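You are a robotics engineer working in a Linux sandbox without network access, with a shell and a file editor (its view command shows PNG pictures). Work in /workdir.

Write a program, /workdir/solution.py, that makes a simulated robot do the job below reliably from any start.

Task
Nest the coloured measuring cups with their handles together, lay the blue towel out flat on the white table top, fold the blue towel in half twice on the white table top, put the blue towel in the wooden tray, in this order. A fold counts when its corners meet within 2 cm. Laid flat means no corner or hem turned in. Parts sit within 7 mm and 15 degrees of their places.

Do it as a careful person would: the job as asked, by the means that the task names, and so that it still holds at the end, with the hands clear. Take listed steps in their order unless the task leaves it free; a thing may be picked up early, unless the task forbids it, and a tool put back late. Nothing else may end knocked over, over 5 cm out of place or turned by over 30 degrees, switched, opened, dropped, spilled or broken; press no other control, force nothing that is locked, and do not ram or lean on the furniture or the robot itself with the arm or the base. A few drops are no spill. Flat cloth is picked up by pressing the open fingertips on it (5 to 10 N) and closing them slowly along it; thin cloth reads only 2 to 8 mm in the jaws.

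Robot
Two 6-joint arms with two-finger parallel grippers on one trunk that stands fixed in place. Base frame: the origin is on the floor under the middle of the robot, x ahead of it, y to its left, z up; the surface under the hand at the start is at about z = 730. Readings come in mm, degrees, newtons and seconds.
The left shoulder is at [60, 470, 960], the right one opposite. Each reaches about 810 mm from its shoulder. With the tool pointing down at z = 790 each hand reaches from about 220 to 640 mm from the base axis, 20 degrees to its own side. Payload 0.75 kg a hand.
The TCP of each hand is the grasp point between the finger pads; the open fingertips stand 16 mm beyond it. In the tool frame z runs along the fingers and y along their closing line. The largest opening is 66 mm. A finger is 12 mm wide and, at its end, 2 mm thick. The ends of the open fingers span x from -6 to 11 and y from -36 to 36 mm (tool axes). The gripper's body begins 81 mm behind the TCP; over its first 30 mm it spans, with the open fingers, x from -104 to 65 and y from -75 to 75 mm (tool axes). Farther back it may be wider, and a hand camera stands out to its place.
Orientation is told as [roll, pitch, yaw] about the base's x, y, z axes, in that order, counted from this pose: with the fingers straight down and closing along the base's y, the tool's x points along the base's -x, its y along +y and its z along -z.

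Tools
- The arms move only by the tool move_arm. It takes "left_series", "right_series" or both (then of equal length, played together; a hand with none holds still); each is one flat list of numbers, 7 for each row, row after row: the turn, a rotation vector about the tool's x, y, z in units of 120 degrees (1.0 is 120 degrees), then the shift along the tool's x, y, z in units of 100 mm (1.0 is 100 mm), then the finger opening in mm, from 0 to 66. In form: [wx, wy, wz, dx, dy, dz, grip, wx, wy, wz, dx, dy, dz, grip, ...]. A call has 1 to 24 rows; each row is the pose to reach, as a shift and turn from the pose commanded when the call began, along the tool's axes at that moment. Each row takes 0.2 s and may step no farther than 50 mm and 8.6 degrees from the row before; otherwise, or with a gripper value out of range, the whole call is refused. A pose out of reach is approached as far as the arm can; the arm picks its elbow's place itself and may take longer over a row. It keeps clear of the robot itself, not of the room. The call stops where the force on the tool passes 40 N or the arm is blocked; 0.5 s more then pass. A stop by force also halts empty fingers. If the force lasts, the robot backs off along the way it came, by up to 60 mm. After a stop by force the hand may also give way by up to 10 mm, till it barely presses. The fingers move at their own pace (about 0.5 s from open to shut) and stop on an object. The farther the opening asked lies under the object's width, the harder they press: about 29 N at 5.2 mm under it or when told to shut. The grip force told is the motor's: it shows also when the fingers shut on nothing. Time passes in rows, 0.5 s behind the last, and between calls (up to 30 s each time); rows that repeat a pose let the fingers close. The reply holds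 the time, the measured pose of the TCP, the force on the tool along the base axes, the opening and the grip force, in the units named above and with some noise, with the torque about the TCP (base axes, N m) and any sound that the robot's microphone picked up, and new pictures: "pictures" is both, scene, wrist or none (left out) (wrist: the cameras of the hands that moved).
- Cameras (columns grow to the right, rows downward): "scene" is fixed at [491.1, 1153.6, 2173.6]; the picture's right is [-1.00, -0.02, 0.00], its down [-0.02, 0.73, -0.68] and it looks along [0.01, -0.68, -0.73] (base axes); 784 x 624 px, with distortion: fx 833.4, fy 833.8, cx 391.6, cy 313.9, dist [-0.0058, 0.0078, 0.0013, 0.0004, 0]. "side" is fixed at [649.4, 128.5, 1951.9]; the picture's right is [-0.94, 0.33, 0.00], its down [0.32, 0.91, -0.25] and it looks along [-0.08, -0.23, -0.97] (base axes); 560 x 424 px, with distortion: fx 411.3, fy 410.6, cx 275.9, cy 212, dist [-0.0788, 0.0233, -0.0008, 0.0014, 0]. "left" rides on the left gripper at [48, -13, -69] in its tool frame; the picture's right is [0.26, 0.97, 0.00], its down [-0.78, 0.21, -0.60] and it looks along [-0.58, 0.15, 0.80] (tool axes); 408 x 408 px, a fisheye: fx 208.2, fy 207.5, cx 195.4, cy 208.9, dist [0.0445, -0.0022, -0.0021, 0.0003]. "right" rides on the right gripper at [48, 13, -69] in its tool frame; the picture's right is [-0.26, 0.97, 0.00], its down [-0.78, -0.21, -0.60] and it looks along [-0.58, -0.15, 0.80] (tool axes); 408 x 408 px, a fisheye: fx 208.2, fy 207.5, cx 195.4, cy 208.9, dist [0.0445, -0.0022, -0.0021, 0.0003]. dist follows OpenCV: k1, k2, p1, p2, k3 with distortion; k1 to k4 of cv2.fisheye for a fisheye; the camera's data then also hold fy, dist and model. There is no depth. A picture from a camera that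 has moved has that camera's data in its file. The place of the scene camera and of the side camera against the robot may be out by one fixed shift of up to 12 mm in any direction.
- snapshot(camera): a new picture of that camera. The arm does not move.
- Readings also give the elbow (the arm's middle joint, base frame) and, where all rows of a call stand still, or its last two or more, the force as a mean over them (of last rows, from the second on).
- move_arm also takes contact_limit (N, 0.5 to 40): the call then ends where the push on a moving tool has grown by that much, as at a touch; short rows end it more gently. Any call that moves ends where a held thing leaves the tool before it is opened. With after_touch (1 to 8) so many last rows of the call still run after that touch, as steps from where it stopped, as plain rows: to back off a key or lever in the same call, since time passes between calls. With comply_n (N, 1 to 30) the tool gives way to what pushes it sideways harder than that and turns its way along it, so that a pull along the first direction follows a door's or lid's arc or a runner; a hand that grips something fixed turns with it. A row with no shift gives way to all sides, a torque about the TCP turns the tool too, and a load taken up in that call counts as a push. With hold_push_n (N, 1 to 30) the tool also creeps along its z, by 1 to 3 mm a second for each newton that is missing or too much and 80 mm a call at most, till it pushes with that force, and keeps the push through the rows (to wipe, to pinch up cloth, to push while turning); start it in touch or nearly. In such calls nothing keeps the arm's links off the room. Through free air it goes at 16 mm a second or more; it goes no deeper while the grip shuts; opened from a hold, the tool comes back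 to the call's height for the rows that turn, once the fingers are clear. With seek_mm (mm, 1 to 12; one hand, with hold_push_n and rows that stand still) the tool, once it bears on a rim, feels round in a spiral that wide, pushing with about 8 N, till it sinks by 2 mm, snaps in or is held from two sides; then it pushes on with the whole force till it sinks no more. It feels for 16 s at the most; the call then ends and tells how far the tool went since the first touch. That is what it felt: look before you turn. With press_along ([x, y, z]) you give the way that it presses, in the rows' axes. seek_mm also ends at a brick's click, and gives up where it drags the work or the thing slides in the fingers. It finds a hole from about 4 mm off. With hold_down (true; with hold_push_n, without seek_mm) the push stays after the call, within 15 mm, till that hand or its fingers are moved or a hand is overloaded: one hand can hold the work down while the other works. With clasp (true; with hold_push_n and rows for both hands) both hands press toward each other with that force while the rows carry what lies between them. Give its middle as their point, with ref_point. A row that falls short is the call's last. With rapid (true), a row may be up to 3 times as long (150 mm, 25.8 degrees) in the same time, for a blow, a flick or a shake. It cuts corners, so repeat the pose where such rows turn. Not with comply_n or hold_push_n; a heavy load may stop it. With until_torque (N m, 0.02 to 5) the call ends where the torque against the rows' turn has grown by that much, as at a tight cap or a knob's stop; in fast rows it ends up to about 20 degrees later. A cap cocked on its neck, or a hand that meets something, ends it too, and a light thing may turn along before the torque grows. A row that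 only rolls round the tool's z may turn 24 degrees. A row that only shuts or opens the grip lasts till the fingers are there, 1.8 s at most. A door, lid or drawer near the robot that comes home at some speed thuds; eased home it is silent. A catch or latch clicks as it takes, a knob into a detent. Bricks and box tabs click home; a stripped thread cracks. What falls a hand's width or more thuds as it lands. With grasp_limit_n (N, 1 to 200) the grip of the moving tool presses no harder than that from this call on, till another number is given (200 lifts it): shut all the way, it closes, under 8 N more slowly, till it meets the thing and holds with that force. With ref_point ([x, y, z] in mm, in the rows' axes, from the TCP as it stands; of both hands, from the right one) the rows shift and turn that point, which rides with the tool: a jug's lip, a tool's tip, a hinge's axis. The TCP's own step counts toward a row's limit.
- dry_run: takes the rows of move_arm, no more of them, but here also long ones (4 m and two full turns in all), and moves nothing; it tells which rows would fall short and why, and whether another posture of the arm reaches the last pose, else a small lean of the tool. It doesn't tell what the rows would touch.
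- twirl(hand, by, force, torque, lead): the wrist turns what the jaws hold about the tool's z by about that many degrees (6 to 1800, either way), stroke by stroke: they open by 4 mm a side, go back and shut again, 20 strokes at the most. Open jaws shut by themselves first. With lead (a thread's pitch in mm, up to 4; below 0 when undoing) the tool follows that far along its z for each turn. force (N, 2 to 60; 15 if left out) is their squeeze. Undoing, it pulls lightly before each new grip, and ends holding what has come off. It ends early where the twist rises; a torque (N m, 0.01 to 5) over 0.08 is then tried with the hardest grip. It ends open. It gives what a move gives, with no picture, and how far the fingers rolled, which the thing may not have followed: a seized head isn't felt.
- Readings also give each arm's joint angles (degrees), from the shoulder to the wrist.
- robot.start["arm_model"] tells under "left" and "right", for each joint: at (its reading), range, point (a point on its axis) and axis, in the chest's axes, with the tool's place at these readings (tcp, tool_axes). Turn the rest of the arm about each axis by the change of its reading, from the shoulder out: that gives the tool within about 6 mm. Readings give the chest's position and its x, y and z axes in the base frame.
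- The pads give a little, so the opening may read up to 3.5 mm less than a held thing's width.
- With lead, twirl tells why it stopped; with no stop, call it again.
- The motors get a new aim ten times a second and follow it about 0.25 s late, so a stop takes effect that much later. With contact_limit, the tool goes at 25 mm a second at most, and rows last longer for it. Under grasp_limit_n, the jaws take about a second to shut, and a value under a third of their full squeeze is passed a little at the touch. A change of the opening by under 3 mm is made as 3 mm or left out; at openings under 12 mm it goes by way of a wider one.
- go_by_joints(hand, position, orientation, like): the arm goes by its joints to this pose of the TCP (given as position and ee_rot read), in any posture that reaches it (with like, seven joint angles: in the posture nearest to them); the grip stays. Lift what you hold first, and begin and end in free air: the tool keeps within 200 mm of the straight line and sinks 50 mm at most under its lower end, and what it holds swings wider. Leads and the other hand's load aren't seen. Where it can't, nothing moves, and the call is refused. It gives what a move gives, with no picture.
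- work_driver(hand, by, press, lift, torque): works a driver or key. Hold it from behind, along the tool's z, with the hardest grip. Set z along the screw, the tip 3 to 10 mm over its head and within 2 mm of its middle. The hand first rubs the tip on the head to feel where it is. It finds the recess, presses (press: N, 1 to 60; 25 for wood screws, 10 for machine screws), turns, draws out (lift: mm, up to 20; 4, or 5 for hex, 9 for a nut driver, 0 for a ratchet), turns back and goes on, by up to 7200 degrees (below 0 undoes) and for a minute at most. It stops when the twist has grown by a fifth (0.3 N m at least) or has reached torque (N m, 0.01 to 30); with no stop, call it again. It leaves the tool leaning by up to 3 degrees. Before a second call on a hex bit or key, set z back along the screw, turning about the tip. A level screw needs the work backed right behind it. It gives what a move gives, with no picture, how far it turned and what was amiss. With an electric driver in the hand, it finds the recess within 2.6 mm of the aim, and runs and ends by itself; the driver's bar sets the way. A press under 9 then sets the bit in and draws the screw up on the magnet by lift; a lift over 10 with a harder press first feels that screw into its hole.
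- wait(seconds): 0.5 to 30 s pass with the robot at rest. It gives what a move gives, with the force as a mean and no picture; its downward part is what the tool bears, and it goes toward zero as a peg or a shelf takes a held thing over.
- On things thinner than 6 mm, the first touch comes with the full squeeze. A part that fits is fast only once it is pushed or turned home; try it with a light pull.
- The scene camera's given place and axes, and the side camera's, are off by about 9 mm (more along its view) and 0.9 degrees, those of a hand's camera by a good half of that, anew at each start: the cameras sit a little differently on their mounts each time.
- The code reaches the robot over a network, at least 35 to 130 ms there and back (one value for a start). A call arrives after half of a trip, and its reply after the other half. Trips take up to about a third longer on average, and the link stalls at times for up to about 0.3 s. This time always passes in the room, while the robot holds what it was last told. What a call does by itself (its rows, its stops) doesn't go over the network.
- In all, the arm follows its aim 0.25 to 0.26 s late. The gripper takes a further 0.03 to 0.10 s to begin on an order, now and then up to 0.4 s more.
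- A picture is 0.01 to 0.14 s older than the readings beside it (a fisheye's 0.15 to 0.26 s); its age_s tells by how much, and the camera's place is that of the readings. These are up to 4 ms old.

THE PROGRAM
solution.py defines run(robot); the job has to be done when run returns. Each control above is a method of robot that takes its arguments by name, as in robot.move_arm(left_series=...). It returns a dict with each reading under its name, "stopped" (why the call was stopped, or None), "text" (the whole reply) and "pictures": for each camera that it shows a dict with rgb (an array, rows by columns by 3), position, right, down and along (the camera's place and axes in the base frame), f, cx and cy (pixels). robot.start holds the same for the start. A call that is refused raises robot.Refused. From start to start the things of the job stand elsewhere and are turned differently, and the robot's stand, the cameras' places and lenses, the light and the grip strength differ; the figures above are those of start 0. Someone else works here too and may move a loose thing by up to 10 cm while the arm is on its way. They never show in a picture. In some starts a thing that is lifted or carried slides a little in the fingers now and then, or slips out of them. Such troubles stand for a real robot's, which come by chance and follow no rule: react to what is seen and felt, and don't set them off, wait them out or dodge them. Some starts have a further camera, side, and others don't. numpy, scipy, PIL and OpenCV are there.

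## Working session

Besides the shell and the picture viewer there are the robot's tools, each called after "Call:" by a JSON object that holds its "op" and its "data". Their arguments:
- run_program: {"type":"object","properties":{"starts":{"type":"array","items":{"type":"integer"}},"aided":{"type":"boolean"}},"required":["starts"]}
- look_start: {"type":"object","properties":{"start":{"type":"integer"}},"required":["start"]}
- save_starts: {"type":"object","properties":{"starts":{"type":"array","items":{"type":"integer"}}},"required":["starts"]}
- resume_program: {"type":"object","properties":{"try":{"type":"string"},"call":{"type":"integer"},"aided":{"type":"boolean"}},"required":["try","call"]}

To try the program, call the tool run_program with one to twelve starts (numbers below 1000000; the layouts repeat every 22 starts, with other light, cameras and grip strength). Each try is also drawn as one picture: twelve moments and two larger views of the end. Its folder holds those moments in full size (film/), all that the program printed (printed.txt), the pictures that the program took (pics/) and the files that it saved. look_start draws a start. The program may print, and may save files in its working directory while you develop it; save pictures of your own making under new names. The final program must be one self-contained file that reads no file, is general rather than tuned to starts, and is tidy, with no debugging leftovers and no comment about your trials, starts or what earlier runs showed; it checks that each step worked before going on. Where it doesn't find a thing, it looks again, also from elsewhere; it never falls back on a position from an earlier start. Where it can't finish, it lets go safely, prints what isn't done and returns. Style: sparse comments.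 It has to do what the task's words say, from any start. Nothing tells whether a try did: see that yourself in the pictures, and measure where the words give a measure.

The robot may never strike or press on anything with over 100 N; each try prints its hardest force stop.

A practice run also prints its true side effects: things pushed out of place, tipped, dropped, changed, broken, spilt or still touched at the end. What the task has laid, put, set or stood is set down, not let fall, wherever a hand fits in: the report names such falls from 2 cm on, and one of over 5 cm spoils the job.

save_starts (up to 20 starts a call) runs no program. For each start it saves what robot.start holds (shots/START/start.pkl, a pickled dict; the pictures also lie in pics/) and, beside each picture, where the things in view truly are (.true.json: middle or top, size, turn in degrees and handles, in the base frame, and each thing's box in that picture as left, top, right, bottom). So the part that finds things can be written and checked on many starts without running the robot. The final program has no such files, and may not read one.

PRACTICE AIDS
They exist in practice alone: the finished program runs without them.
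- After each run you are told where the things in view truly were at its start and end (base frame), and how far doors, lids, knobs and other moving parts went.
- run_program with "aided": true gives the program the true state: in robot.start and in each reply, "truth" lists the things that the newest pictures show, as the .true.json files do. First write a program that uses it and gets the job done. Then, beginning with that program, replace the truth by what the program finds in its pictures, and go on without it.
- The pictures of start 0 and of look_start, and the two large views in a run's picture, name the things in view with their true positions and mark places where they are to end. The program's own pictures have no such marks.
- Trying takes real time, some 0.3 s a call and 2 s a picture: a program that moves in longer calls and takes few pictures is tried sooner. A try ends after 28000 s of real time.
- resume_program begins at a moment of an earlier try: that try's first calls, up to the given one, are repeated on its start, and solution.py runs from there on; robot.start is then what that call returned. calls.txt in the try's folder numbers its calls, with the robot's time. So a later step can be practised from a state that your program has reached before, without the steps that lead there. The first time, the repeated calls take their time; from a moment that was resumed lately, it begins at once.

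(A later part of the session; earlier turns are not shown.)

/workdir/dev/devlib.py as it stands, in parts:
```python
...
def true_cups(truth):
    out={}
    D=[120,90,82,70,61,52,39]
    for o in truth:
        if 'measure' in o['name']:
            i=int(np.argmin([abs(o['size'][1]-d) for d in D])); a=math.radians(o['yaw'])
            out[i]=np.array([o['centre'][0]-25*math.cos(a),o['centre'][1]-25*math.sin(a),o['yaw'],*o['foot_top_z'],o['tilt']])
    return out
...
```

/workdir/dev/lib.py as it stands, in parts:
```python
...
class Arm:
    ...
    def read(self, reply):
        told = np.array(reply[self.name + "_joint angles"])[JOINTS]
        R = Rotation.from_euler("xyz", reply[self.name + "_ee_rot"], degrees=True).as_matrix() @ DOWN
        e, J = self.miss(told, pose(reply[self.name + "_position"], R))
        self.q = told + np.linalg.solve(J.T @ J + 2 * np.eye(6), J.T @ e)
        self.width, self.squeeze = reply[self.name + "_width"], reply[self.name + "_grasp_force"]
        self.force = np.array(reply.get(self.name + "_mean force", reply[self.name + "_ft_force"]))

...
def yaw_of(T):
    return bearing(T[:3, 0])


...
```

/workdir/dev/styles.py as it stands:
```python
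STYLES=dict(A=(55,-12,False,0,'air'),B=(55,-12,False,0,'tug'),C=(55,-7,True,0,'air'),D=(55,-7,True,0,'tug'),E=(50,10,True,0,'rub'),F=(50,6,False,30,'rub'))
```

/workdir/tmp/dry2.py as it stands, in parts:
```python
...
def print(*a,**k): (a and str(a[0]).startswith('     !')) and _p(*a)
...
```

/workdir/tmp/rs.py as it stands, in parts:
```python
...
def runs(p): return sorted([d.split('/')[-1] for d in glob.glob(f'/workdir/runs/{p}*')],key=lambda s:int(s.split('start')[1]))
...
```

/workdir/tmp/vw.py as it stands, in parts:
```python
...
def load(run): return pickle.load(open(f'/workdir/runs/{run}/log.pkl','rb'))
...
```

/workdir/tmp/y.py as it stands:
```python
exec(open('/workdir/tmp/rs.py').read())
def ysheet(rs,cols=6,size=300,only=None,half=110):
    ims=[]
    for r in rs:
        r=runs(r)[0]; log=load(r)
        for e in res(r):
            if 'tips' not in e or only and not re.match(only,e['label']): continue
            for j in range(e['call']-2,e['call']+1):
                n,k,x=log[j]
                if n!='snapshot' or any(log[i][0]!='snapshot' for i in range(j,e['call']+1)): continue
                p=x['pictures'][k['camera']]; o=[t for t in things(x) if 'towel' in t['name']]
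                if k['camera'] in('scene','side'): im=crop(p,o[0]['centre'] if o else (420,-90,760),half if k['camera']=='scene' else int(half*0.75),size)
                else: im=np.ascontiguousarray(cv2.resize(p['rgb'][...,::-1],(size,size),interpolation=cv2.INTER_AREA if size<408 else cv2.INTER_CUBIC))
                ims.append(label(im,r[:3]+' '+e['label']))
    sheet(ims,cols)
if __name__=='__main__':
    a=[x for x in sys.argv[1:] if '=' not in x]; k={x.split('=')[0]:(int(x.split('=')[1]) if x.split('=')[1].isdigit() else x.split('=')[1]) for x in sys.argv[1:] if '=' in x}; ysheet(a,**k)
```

```bash
cd /workdir; cat > tmp/nests.py <<'E'
exec(open('/workdir/tmp/vw.py').read())
import json,glob
for s in range(22):
    tr={};oth={}
    for f in glob.glob(f'/workdir/shots/{s}/pics/*.true.json'):
        t=json.load(open(f)); t=t['things'] if isinstance(t,dict) else t; tr.update(true_cups(t))
        for o in t:
            if 'measure' not in o['name'] and 'towel' not in o['name']: oth[o['name']]=o.get('centre')
    k=min(tr); print(s,sorted(tr),tr[k][:3].round(),{n:np.round(c[:2]).tolist() for n,c in oth.items() if c})
E
python3 tmp/nests.py; cat tmp/vw.py | head -30; cat tmp/rs.py | head -30; sed -n 40,80p tmp/dry2.py
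```

```text
0 [0, 1, 2, 3, 4, 5, 6] [611. 108.   6.] {}
1 [0, 1, 2, 3, 4, 5, 6] [537. 172.   1.] {}
2 [0, 1, 2, 3, 4, 5, 6] [482. 170.  -7.] {}
3 [0, 1, 2, 3, 4, 5, 6] [567. 128.   1.] {'wooden tray': [548.0, -504.0]}
4 [0, 1, 2, 3, 4, 5, 6] [573. 163.  -5.] {'wooden tray': [455.0, -455.0]}
5 [0, 1, 2, 3, 4, 5, 6] [585. 124.   4.] {'wooden tray': [451.0, -533.0]}
6 [0, 1, 2, 3, 4, 5, 6] [495. 186.   2.] {}
7 [0, 1, 2, 3, 4, 5, 6] [548. 154.   4.] {'wooden tray': [398.0, -456.0]}
8 [0, 1, 2, 3, 4, 5, 6] [500. 138. -11.] {'wooden tray': [395.0, -451.0]}
9 [0, 1, 2, 3, 4, 5, 6] [521. 162.  88.] {'wooden tray': [371.0, -488.0]}
10 [0, 1, 2, 3, 4, 5, 6] [495. 110.  -5.] {'wooden tray': [468.0, -540.0]}
11 [0, 1, 2, 3, 4, 5, 6] [579. 163.   0.] {}
12 [0, 1, 2, 3, 4, 5, 6] [570. 151.  -8.] {'wooden tray': [384.0, -441.0]}
13 [0, 1, 2, 3, 4, 5, 6] [567.  71.  -2.] {'wooden tray': [458.0, -545.0]}
14 [0, 1, 2, 3, 4, 5, 6] [618. 165.  -4.] {'wooden tray': [370.0, -454.0]}
15 [0, 1, 2, 3, 4, 5, 6] [609. 154.   1.] {'wooden tray': [492.0, -443.0]}
16 [0, 1, 2, 3, 4, 5, 6] [558. 114.  -5.] {'wooden tray': [471.0, -551.0]}
17 [0, 1, 2, 3, 4, 5, 6] [558. 108.  -2.] {}
18 [0, 1, 2, 3, 4, 5, 6] [589. 141.  11.] {'wooden tray': [447.0, -543.0]}
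19 [0, 1, 2, 3, 4, 5, 6] [495. 110.  -5.] {'wooden tray': [369.0, -524.0]}
20 [0, 1, 2, 3, 4, 5, 6] [631. 116.   2.] {'wooden tray': [490.0, -520.0]}
21 [0, 1, 2, 3, 4, 5, 6] [495. 160.  -5.] {'wooden tray': [395.0, -474.0]}
import sys
exec(open('/workdir/dev/lib.py').read()); exec(open('/workdir/dev/devlib.py').read())
sys.path.insert(0,'/workdir/dev')
from mont import mont
def load(run): return pickle.load(open(f'/workdir/runs/{run}/log.pkl','rb'))
def mkarm(d):
    a=Arm.__new__(Arm); a.offset=np.zeros(3); a.__dict__.update(d); return a
def views_of(log,errs=None):
    out=[]
    for j,(n,k,r) in enumerate(log):
        if n=='snapshot' and k['camera'] in('left','right') and r.get('arms'):
            i=['left','right'].index(k['camera']); a=mkarm(r['arms'][i])
            if errs: a.errors,a.mount=errs[i]['errors'],errs[i]['mount']
            v=View(r['pictures'][k['camera']]); v.arm,v.q=a,a.q.copy(); v.pose=a.camera(v.q); v.j=j; v.opening=a.width; v.truth=things(r); out.append(v)
    return out
def draw(ch,views,truth=None,xr=(760,170),yr=(260,-440),level=TABLE+1,extra=()):
    im=np.stack([mosaic(views,lambda v:np.ascontiguousarray(v.image[...,c]),level)[0] for c in (2,1,0)],-1)
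    xs=np.arange(xr[0],xr[1],-1.); ys=np.arange(yr[0],yr[1],-1.)
    P=np.stack([*np.meshgrid(xs,ys,indexing='ij'),np.zeros((len(xs),len(ys)))],-1)
    im=np.ascontiguousarray(np.uint8((on_map(np.float32(im),P)*190).clip(0,255)))
    px=lambda p:(int(round(yr[0]-p[1])),int(round(xr[0]-p[0])))
    if ch.found:
        cv2.polylines(im,[np.array([px(p) for p in ch.outline])],True,(0,160,0),1)
        for c in ch.corners:
            cv2.line(im,px(c.tip),px(c.tip+40*heading(c.inward)),(0,0,255) if c.square else (0,200,255),2); cv2.putText(im,f'{c.angle:.0f}/{c.blunt:.0f}',px(c.tip),0,0.55,(0,0,0),2)
    if truth is not None:
        for i,p in enumerate(truth): cv2.circle(im,px(p),4,(255,0,255),1); cv2.putText(im,str(i),px(p+[14,14,0]),0,0.6,(255,0,255),2)
    for p in extra: cv2.circle(im,px(p),5,(0,255,255),-1)
    return im
def tcorn(v,G):
exec(open('/workdir/tmp/vw.py').read())
import glob
def res(run): return pickle.load(open(f'/workdir/runs/{run}/res.pkl','rb'))
def runs(p): return sorted([d.split('/')[-1] for d in glob.glob(f'/workdir/runs/{p}*')],key=lambda s:int(s.split('start')[1]))
def pic(log,call,cam):
    for j in range(call,call-4,-1):
        n,k,r=log[j]
        if n=='snapshot' and k['camera']==cam: return r['pictures'][cam]
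def crop(p,centre,half,size):
    v=View(p); u=v.project(np.array(centre,float)); u=u.round().astype(int); im=np.pad(v.rgb,((200,200),(200,200),(0,0)))[u[1]+200-half:u[1]+200+half,u[0]+200-half:u[0]+200+half,::-1]
    return np.ascontiguousarray(cv2.resize(im,(size,size),interpolation=cv2.INTER_CUBIC))
def sheet(ims,cols,name='m'):
    ims=list(ims)
    while len(ims)%cols: ims.append(0*ims[0])
    cv2.imwrite(f'/workdir/tmp/{name}.png',np.vstack([np.hstack(ims[i:i+cols]) for i in range(0,len(ims),cols)]))
def label(im,s,y=18,c=(0,0,220)): cv2.putText(im,s,(4,y),0,0.55,c,2); return im
def print(*a,**k): (a and str(a[0]).startswith('     !')) and _p(*a)
mosaic=lambda *a:(None,None); dark_stripe=lambda *a:6.5
def rect(m,ang,across,along):
    d,n=heading(ang),heading(ang+90); return np.array([m-across/2*d+along/2*n,m-across/2*d-along/2*n,m+across/2*d-along/2*n,m+across/2*d+along/2*n])
exec(open('/workdir/dev/styles.py').read())
cases=[(255,(420,240),(555,-499,-3)),(205,(410,280),(493,-441,8)),(255,(410,180),(458,-545,1)),(255,(520,180),(458,-545,1)),(155,(450,230),(431,-489,11)),(205,(410,280),(369,-520,5)),(205,(410,280),(484,-560,-6))]
for near,nest,tray in cases:
    rig=FR(); cups=[Cup(*k) for k in CUP_KINDS]
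    for i,c in enumerate(cups): c.foot=TABLE+4*i; c.pose=standing(*nest,30,c.foot)
    tw_=Towel(rig,cups); rig.tw=tw_; tw_.near=near; tw_.tray=standing(*tray,736); find_tray=lambda v:standing(*tray,736); rig.label='tray'
    tw_.look_at_tray(); S=tw_.site(); _p('==',near,nest,tray,'mid',tw_.middle,'site',S); out=[]
    ch=FC(); Chart=lambda v,*a:ch
    def do(label,f):
        rig.label='scan'; tw_.scan(); rig.label=label; t=rig.t
        try: r=f(); out.append(f"{label}:{round(rig.t-t)}"+('' if r in (None,True) else 'NO'))
        except Trouble as e: _p('  ',label,'TROUBLE',e)
    y=tw_.middle
    for L in (290,490):
        hanging_length=lambda *a:L
        ch.corners=[C((350,20),-90),C((310,y-100),10)]; do(f'double{L}',lambda:tw_.double_over(ch))
    def rough(a,b):
        g=tw_.corner_grips(ch,dict(zip(rig.arms,(a,b))),b.tip-a.tip)
        if g is None: return False
        tw_.pinch(g); tw_.lay_roughly(b.tip-a.tip)
    do('rough1',lambda:rough(C((520,y+245),-118,False),C((285,y-106),11)))
    do('rough2',lambda:rough(C((285,y+86),-11),C((520,y-255),118,False)))
    m,ang=S; b=rect(m,ang,285,423)
    do('near',lambda:tw_.lay_flat((C(b[0],ang-45),C(b[1],ang+45))))
    do('far',lambda:rough(C(b[3],ang-135),C(b[2],ang+135)))
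    do('views',lambda:bool(tw_.corner_views(b)))
    ch.box=b; do('fold1',lambda:tw_.fold(ch,FOLDS[0]))
    pl=at((FOLDS[0].place[0],min(FOLDS[0].place[1],tw_.lane[1]-166)),TABLE); ch.box=rect(pl+107*heading(FOLDS[0].trailing),FOLDS[0].trailing,209,290); do('fold2',lambda:tw_.fold(ch,FOLDS[1]))
    do('stow',lambda:tw_.stow(rect(at((FOLDS[1].place[0],min(FOLDS[1].place[1],tw_.lane[1]-215)),TABLE)+73*heading(FOLDS[1].trailing),FOLDS[1].trailing-90,214,146)))
    _p('  ',*out); _p('   apart',{k:v for k,v in rig.close.items() if v<100})
```

```bash
cd /workdir; python3 tmp/y.py 063 cols=5 size=380 half=80 'only=side0|side1|ulaid|uclosed'
```

```text
(no output)
```

View /workdir/tmp/m.png

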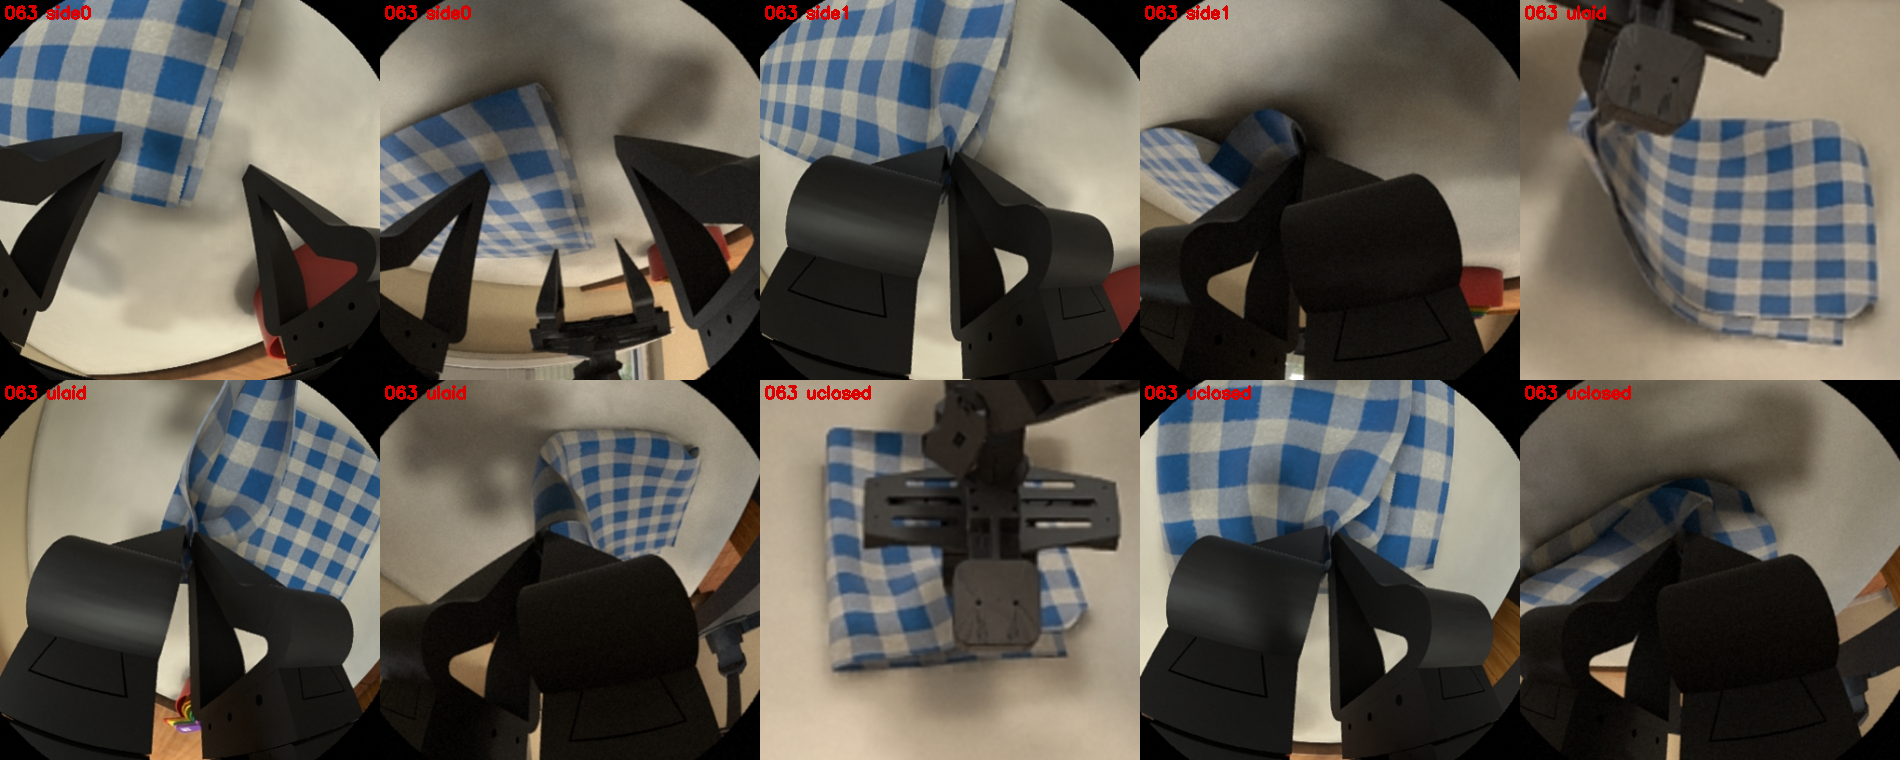

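```bash
cd /workdir; cat > tmp/nests.py <<'E'
exec(open('/workdir/tmp/rs.py').read())
for r in runs('055')+runs('054'):
    try: d=pickle.load(open(f'/workdir/runs/{r}/state.pkl','rb'))
    except Exception as e: print(r,'-'); continue
    c=d['cups'][0]; print(r,int(r.split('start')[1])%22,c['pose'][:2,3].round(),round(yaw_of(c['pose'])))
E
python3 tmp/nests.py; sed -n 1,413p src/p4_cups.py
```

```text
055_start64 20 [410. 239.] -1
055_start65 21 [411. 280.] -1
055_start66 0 [438. 239.] 94
055_start67 1 [412. 290.] 31
055_start68 2 [410. 282.] -1
055_start69 -
055_start70 4 [413. 279.] 62
055_start71 5 [409. 228.] -2
055_start72 6 [421. 282.] 57
055_start73 7 [413. 281.] 0
055_start74 8 [431. 280.] -1
055_start75 9 [412. 280.] 60
054_start44 0 [442. 241.] 89
054_start45 1 [404. 289.] 32
054_start46 2 [412. 279.] 0
054_start47 3 [412. 229.] 0
054_start53 9 [410. 280.] 61
054_start54 10 [451. 228.] 30
054_start57 13 [412. 181.] -3
054_start58 14 [412. 281.] 61
054_start60 16 [392. 226.] 60
054_start61 17 [407. 231.] 65
054_start62 18 [409. 240.] 0
054_start63 19 [411. 239.] -1

# ---------------------------------------------------------------- nesting the cups

PARK = {"left": ((300, 330, 1000), -30), "right": ((300, -330, 1000), 30)}
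SURVEY = {"left": [((270, 290, 900), -35, 8), ((400, 260, 930), -60, 0), ((520, 240, 930), -140, -8),
                   ((420, 130, 960), 0, -12), ((460, 80, 905), 70, 0), ((340, 40, 920), 15, 18)],
          "right": [((270, -250, 930), 55, 15), ((450, -100, 925), 125, 0), ((470, 20, 935), 60, 25),
                    ((380, -40, 960), 50, -5), ((280, 10, 905), 0, 0), ((370, -10, 905), 150, 10)]}
BITE = 10.0
PAD = 2.5
AJAR = 22.0
FLOOR = 4.0
DROP = 10.0
ASKEW, ASIDE = 9.0, 5.3


def reach_for(arm, target):
    return arm.solve(target, arm.seed(target))


def go(rig, arm, target):
    q = arm.solve(target)
    if q is None or np.abs(q - arm.goal).max() > 60:
        q = reach_for(arm, target)
    if q is None:
        raise Trouble(f"the {arm.name} hand cannot reach {target[:3, 3].round()}")
    rig.travel({arm: q})


def park(rig, *arms):
    rig.travel({arm: reach_for(arm, hand_pose(*PARK[arm.name])) for arm in arms})


def strain(arm, T):
    """Distance from the shoulder to the wrist."""
    return norm(T[..., :3, 3] - 200 * T[..., :3, 2] - arm.shoulder)


class Pinch:
    """A way to hold a cup by its wall: where on the rim, with the cup on which side, and how much the hand leans."""

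    def __init__(self, cup, azimuth, side, lean):
        self.lean, self.spot = lean, (azimuth, side)
        self.handle_hidden = abs(side * (azimuth - 180) + 70)
        wall = heading(azimuth) * (cup.radius - WALL / 2) + UP * (cup.height - BITE)
        self.hand = hand_pose(wall, azimuth + 90 * side, lean) @ pose((-PAD, 0, -TIP))
        self.outer_finger = heading(azimuth) * (cup.radius + 10)
        back, inward = -heading(azimuth + 90 * side), -heading(azimuth)
        self.peek = back * 5 + inward * cup.radius / 2 + UP * 100
        self.aside = back * 15 + inward * (cup.radius + 42) + UP * 80

    def over(self, T):
        return T @ shifted(self.hand, self.peek)

    def beside(self, T):
        return T @ shifted(self.hand, self.aside)


class Nesting:
    def __init__(self, rig):
        self.rig = rig
        self.cups = [Cup(*kind) for kind in CUP_KINDS]
        self.bare = self.site = self.moving = self.astray = self.lookout = None
        self.settled = False
        self.pinches, self.tried, self.failed, self.rejected = {}, None, [], []
        for cup in self.cups:
            pinches = [Pinch(cup, azimuth, side, lean) for azimuth in range(60, 301, 15) for side in (-1, 1)
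                       for lean in (0, 12, -12, 22, 30, 37, 43)]
            still = np.eye(4)
            self.pinches[cup] = pinches, np.array([[p.over(still), p.hand, p.beside(still), p.hand] for p in pinches])

    def survey(self):
        rig, views = self.rig, []
        for arm in rig.arms:
            rig.jump(arm, reach_for(arm, hand_pose(*PARK[arm.name])))
        for arm in rig.arms[::-1]:
            for place in SURVEY[arm.name]:
                go(rig, arm, hand_pose(*place))
                views += rig.look(arm)
            park(rig, arm)
            seat_camera(arm, views[-len(SURVEY[arm.name]):])
        calibrate(rig, self.cups, views)
        self.bare = bare_table(views, self.cups)

    def room_around(self, points, without, reserved=True):
        """Distance of the points from all cups but the given one, and from the place reserved for the nest."""
        taken = [cup.footprint() for cup in self.cups if cup is not without and cup.pose is not None]
        if reserved and self.site is not None and without is not self.cups[0]:
            taken.append(self.cups[0].footprint(self.site))
        centres, radii = map(np.concatenate, zip(*taken))
        return (norm((np.asarray(points)[..., None, :] - centres)[..., :2]) - radii).min(-1)

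    def plan(self, arm, cup, source, target, nesting):
        """The easiest pinch with which the arm can take the cup from source to target, and its cost."""
        pinches, stations = self.pinches[cup]
        stations = np.concatenate([source @ stations[:, :2], target @ stations[:, 2:]], 1)
        strains = strain(arm, stations).max(1)
        fingers = np.array([pinch.outer_finger for pinch in pinches])
        room = self.room_around(carry(source, fingers), cup, reserved=False)
        if not nesting:
            room = np.minimum(room, self.room_around(carry(target, fingers), cup))
        costs = np.array([(abs(pinch.lean) + 0.07 * pinch.handle_hidden) * (1 if nesting else 0.3) for pinch in pinches])
        costs += 0.2 * (strains - 555).clip(0) + (25 - room).clip(0) + 0.002 * strains
        costs += [25 * self.failed.count((arm, cup, pinch.spot)) for pinch in pinches]
        possible = (strains < 587) & (room > 10) & (clearance(stations).min(1) > 0)
        for k in [k for k in costs.argsort() if possible[k]][:25]:
            qs = [reach_for(arm, T) for T in stations[k]]
            if all(q is not None and arm.room(q) > 2 and q[4] > 12 for q in qs):
                way = [arm.tool(q) @ inv(pinches[k].hand) for q in np.linspace(qs[0], qs[2], 10)[1:]]
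                if min(map(cup.nearest, way)) > min(STAND_FRONT + 8, cup.nearest(source)):
                    return costs[k], arm, pinches[k]
        return math.inf, arm, None

    def best_plan(self, cup, source, target, nesting):
        return min((self.plan(arm, cup, source, target, nesting) for arm in self.rig.arms), key=lambda plan: plan[0])

    def seat(self, cup):
        """Where the cup belongs in the next larger one."""
        outer = self.cups[self.cups.index(cup) - 1]
        twist = wrap(yaw_of(self.cups[0].pose) - yaw_of(outer.pose))
        return outer.pose @ pose(UP * FLOOR, turn(UP * twist))

    def way_station(self, cup, goal, nesting):
        """A free place for the cup from which it is easy to take on to goal, and the cost of going by it."""
        free = cv2.distanceTransform(self.bare, cv2.DIST_L2, 5) * CELL
        spots = GRID[::7, ::7][free[::7, ::7] > cup.radius + 10]
        spots = spots[self.room_around(spots, cup) > cup.radius + 12]
        reaches = np.array([norm((spots - arm.shoulder)[:, :2]) for arm in self.rig.arms])
        far = norm((cup.pose[:3, 3] - self.rig.left.shoulder)[:2]) > 700
        order = reaches[0].clip(500) + far * reaches[1].clip(620) + 0.05 * norm(spots - cup.pose[:3, 3])
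        best = math.inf, None
        for count, spot in enumerate(spots[order.argsort()[:60]]):
            for yaw in range(0, 360, 45):
                T = standing(*spot[:2], yaw)
                points, radii = cup.footprint(T)
                if (self.room_around(points, cup) - radii).min() > 12 and on_grid(free, points).min() > 6:
                    cost = self.best_plan(cup, cup.pose, T, False)[0]
                    if cost < best[0]:
                        cost += self.best_plan(cup, T, goal, nesting)[0]
                        best = (cost, T) if cost < best[0] else best
            if best[0] < 12 + count:
                break
        return best

    def in_the_way(self, site):
        """The cups that stand where the largest one would."""
        points, radii = self.cups[0].footprint(site)
        return [cup for cup in self.cups[1:] if (norm((points[:, None] - cup.footprint()[0])[..., :2])
                                                 - radii[:, None] - cup.footprint()[1]).min() < 12]

    def choose_site(self):
        """A place for the nest by the table's left edge, out of the towel's way."""
        red, left = self.cups[0], self.rig.left
        free = cv2.distanceTransform(self.bare, cv2.DIST_L2, 5) * CELL
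        spots = GRID[::5, ::5][free[::5, ::5] > red.radius + 12]
        spots = spots[norm((spots - left.shoulder)[:, :2]) < 550]
        sites = [standing(*spot[:2], yaw) for spot in spots[spots[:, 1] > spots[:, 1].max() - 40]
                 for yaw in range(0, 181, 30)]
        sites = [site for site in sites if all(gap(site, other)[0] > 30 for other in self.rejected)]
        sites.sort(key=lambda site: 20 * len(self.in_the_way(site)) - site[1, 3] + 0.4 * abs(site[0, 3] - 410))
        for site in sites[:150]:
            parked = [(cup, cup.pose) for cup in self.in_the_way(site)]
            for cup, _ in parked:
                cup.pose = None
            cost = self.plan(left, red, red.pose, site, False)[0]
            for cup, T in parked:
                cup.pose = T
            if cost < math.inf:
                return site
        return None

    def stack(self):
        return [cup for cup in self.cups if cup.nested or cup is self.cups[0]]

    def see_nest(self, view):
        """Updates the poses of the nested cups; tells whether the innermost was seen."""
        *outer, top = self.stack()
        before = top.pose
        if not top.locate(view):
            return False
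        moved = gap(before, top.pose)[0] > 10
        for cup in outer:
            cup.pose = top.pose @ inv(before) @ cup.pose if moved else cup.pose
            cup.track(view, cup.pose)
        return True

    def search(self, seen, name):
        """Looks from the survey's places in turn until seen accepts a picture."""
        rig = self.rig
        for arm in rig.arms:
            arm.grip = OPEN
            park(rig, *rig.arms)
            for place in SURVEY[arm.name]:
                go(rig, arm, hand_pose(*place))
                if seen(rig.look(arm)[0]):
                    return
        raise Trouble(f"the {name} is not to be seen")

    def pick(self, arm, cup, pinch):
        """Takes the cup by its wall and lifts it."""
        rig = self.rig
        arm.grip = AJAR
        grasp = cup.pose @ pinch.hand
        rig.move(arm, shifted(grasp, UP * 60), shifted(grasp, UP * 42))
        self.moving = arm, cup, grasp
        rig.lower({arm: grasp}, [24, 13, 0], step=6.5)
        if (arm.tool() - grasp)[2, 3] > 5:
            raise Trouble(f"the fingers did not get round the {cup.name} cup's wall")
        print('  grasp', (arm.tool() - grasp)[:3, 3], arm.offset)  # DEBUG
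        rig.fingers([arm], 0, 7)
        if not arm.holds() or arm.width > 6:
            raise Trouble(f"missed the {cup.name} cup")
        rig.move(arm, shifted(grasp, UP * 15), shifted(grasp, UP * 75), step=20)

    def in_hand(self, arm, cup, view, held):
        """The cup's pose in the tool's frame."""
        T, agree = cup.fit(view, arm.tool() @ held, [2, 2, 2, 2, 2, 4], (16, 8, 4, 2.5, 2.5))
        d = inv(arm.tool()) @ T  # DEBUG
        print('  held', agree, d[:3, 3] - held[:3, 3], turn_of(d[:3, :3] @ held[:3, :3].T), arm.width)  # DEBUG
        if agree < 12 or not arm.holds():
            raise Trouble(f"the {cup.name} cup is not in the hand")
        return inv(arm.tool()) @ T

    def set_down(self, arm, cup, pinch, target):
        rig = self.rig
        go(rig, arm, pinch.beside(target))
        hand = target @ inv(self.in_hand(arm, cup, rig.look(arm)[0], inv(pinch.hand)))
        rig.move(arm, shifted(hand, UP * 70), shifted(hand, UP * 32), step=20)
        rig.lower({arm: hand}, [18, 8, 0.5], step=5)
        cup.pose, cup.shifted = target, True

    def insert(self, arm, cup, pinch):
        """Lowers the held cup into the innermost one and moves both onto the axis of the largest."""
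        rig, red, outer = self.rig, self.cups[0], self.stack()[-1]
        go(rig, arm, pinch.beside(self.seat(cup)))
        view = rig.look(arm)[0]
        held = self.in_hand(arm, cup, view, inv(pinch.hand))
        before = outer.pose
        if not self.see_nest(view):
            self.astray = outer
            raise Trouble("the nest is not in its place")
        print('  outer', outer.pose[:3, 3] - before[:3, 3], outer.pose[:3, 3] - red.pose[:3, 3], round(yaw_of(outer.pose)))  # DEBUG
        target = self.seat(cup)
        hand, rim = target @ inv(held), outer.height - FLOOR
        rig.move(arm, shifted(hand, UP * (rim + 38)), shifted(hand, UP * (rim + 29)), step=20)
        rig.lower({arm: hand}, [rim + 17, rim + 8, rim + 5, rim + 2, rim - 10])
        print('  in', arm.tool()[:3, 3] - hand[:3, 3] - UP * (rim - 10), arm.force)  # DEBUG
        if (arm.tool() - hand)[2, 3] > rim - 5:
            raise Trouble(f"the {cup.name} cup caught on the rim")
        aside = at((red.pose - target)[:2, 3].clip(-7, 7), 0)
        rig.move(arm, shifted(arm.wanted(), UP * (DROP + 16 - rim)), shifted(arm.wanted(), UP * (DROP + 10 - rim) + aside), step=6)
        print('  down', arm.tool()[:3, 3] - hand[:3, 3] - UP * DROP - aside, arm.force)  # DEBUG
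        cup.pose, cup.nested, cup.foot = shifted(target, aside), True, outer.foot + FLOOR

    def release(self, arm):
        rig = self.rig
        self.moving = None
        rig.fingers([arm], 14)
        rig.move(arm, shifted(arm.wanted(), UP * 25), step=10)
        arm.grip = OPEN

    def poise(self, arm, point, yaw):
        """Brings the fingertips down to point, closing across yaw; returns the tool's pose there, or None."""
        for lean in (0, 12, -12, 24, -24):
            for flip in (0, 180):
                T = fingertips(point, yaw + flip, lean)
                q = reach_for(arm, shifted(T, UP * 60))
                if q is not None and strain(arm, T) < 578 and arm.room(q) > 4 and q[4] > 12 and clearance(T) > 0:
                    self.rig.travel({arm: q})
                    self.rig.move(arm, shifted(T, UP * 40))
                    self.rig.lower({arm: T}, [24, 13, 0], step=6.5)
                    return T
        return None

    def adjust(self, askew=ASKEW, aside=ASIDE):
        """Nudges the cups if the innermost handle is off or they are not on one axis. Tells whether it did."""
        rig, arm, stack = self.rig, self.lookout[0], self.stack()
        red, cup = stack[0], stack[-1]
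        yaw, twist = yaw_of(red.pose), wrap(yaw_of(cup.pose) - yaw_of(red.pose))
        rim = at(cup.pose[:2, 3], cup.foot + cup.height - 6)
        outermost, innermost = (at((inner.pose - red.pose)[:2, 3], 0) for inner in (stack[1], cup))
        if abs(twist) > 22:
            arm.grip = 0
            bearings = yaw + np.sign(twist) * np.linspace(abs(twist) + 25, 22, 10)
            arc = [rim + (cup.radius + 35) * heading(angle) for angle in bearings]
            T = self.poise(arm, arc[0], bearings.mean())
            if T is not None:
                rig.move(arm, *[shifted(T, point - arc[0]) for point in arc], step=6)
        elif abs(twist) > askew:
            arm.grip = OPEN
            T = self.poise(arm, rim + (cup.radius + 38) * heading(yaw), yaw)
            if T is not None:
                rig.fingers([arm], 25, 5)
                rig.fingers([arm], 40)
        elif max(norm(outermost), norm(innermost)) > aside:
            # The innermost cup is pushed from within; once their play is used up, it takes the others along.
            off, carried = (outermost, stack[1:]) if norm(outermost) > aside - 1.5 else (innermost, [cup])
            play = sum(outer.radius - WALL - inner.radius for outer, inner in zip(carried, carried[1:]))
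            spare, free = min(2, play / 4), cup.radius - WALL - 4.5
            arm.grip = 0
            T = self.poise(arm, rim, bearing(off) + 90)
            if T is not None:
                ends = [spare - play - free, spare + free, 0] if play > 2 else [-play - free, 0]
                rig.move(arm, *[shifted(T, end * unit(off) - innermost) for end in ends], step=3)
        else:
            return False
        rig.move(arm, shifted(arm.wanted(), UP * 40), step=15)
        return T is not None

    def true_up(self, *tolerances):
        """Looks into the nest, and nudges its cups until they sit on one axis with their handles together."""
        (arm, pinch), top = self.lookout, self.stack()[-1]
        for retries in (3, 2, 1, 0):
            arm.grip = OPEN
            go(self.rig, arm, pinch.over(self.seat(top)))
            if not self.see_nest(self.rig.look(arm)[0]):
                self.astray = top
                raise Trouble(f"the {top.name} cup is not where it was put")
            print('  nest', round(wrap(yaw_of(top.pose) - yaw_of(self.cups[0].pose)), 1), [round(norm((cup.pose - self.cups[0].pose)[:2, 3]), 1) for cup in self.stack()[1:]], len(self.rig.robot.log) - 1)  # DEBUG
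            if not (retries and self.adjust(*tolerances)):
                return

    def transfer(self, cup, target=None):
        """Takes the cup to target, or into the nest. Tells whether it did; it does not if the cup has moved."""
        rig = self.rig
        _, arm, pinch = self.best_plan(cup, cup.pose, self.seat(cup) if target is None else target, target is None)
        if pinch is None:
            raise Trouble(f"there is no way to take the {cup.name} cup")
        self.tried = arm, cup, pinch.spot
        other = rig.left if arm is rig.right else rig.right
        if gap(other.wanted(), hand_pose(*PARK[other.name]))[0] > 20:
            park(rig, other)
        arm.grip = OPEN
        go(rig, arm, pinch.over(cup.pose))
        before = cup.pose
        if not cup.locate(rig.look(arm)[0]):
            self.astray = cup
            raise Trouble(f"the {cup.name} cup is not in its place")
        print(cup.name, arm.name, pinch.lean, cup.pose[:3, 3] - before[:3, 3], 'nest' if target is None else target[:2, 3])  # DEBUG
        if max(gap(before, cup.pose)) > 10:
            return False
        self.pick(arm, cup, pinch)
        if target is None:
            self.insert(arm, cup, pinch)
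        else:
            self.set_down(arm, cup, pinch, target)
        self.release(arm)
        if cup.nested:
            self.lookout = arm, pinch
            self.true_up()
            return True
        go(rig, arm, pinch.over(cup.pose))
        if not cup.locate(rig.look(arm)[0]):
            self.astray = cup
            raise Trouble(f"the {cup.name} cup is not where it was put")
        return True

    def advance(self):
        """Takes the next step."""
        red = self.cups[0]
        lost = self.astray or next((cup for cup in self.cups if cup.pose is None), None)
        self.astray = None
        if lost in self.stack()[1:]:
            self.search(self.see_nest, "nest")
            park(self.rig, *self.rig.arms)
            if self.adjust():
                self.true_up()
        elif lost:
            self.search(lambda view: lost.locate(view, 1000), lost.name + " cup")
        elif not self.settled:
            self.site = self.choose_site() if self.site is None else self.site
            blocking = [] if self.site is None else self.in_the_way(self.site)
            station = self.way_station(blocking[0], self.site, True)[1] if blocking else None
            if station is not None:
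                self.transfer(blocking[0], station)
            elif blocking:
                self.rejected.append(self.site)
                self.site = None
            elif self.site is None or self.transfer(red, self.site):
                self.settled, self.site = True, None
        else:
            cup = self.cups[len(self.stack())]
            direct = self.best_plan(cup, cup.pose, self.seat(cup), True)[0]
            limit = 60 if cup.shifted else 18
            cost, station = self.way_station(cup, self.seat(cup), True) if direct > limit else (math.inf, None)
            self.transfer(cup, station if cost < direct + 3 else None)

    def let_go(self):
        """Puts back a cup that is still in the hand, and lifts the hands clear."""
        rig = self.rig
        if self.moving:
            arm, cup, grasp = self.moving
            if arm.holds() and gap(arm.wanted(), grasp)[0] > 12:
                rig.move(arm, shifted(arm.wanted(), UP * max(0, (grasp - arm.wanted())[2, 3] + 95)), step=20)
                go(rig, arm, shifted(grasp, UP * 95))
                rig.move(arm, shifted(grasp, UP * 32), step=20)
                rig.lower({arm: grasp}, [18, 1], step=5)
            self.release(arm)
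        for arm in rig.arms:
            if arm.wanted()[2, 3] < TABLE + 130:
                rig.move(arm, shifted(arm.wanted(), UP * 60))

    def nest(self):
        for _ in range(40):
            if len(self.stack()) == len(self.cups) and not self.astray:
                return
            try:
                self.advance()
            except Trouble as trouble:
                print(trouble)
                self.failed.append(self.tried)
                self.let_go()
        raise Trouble("the cups are not nested")
```

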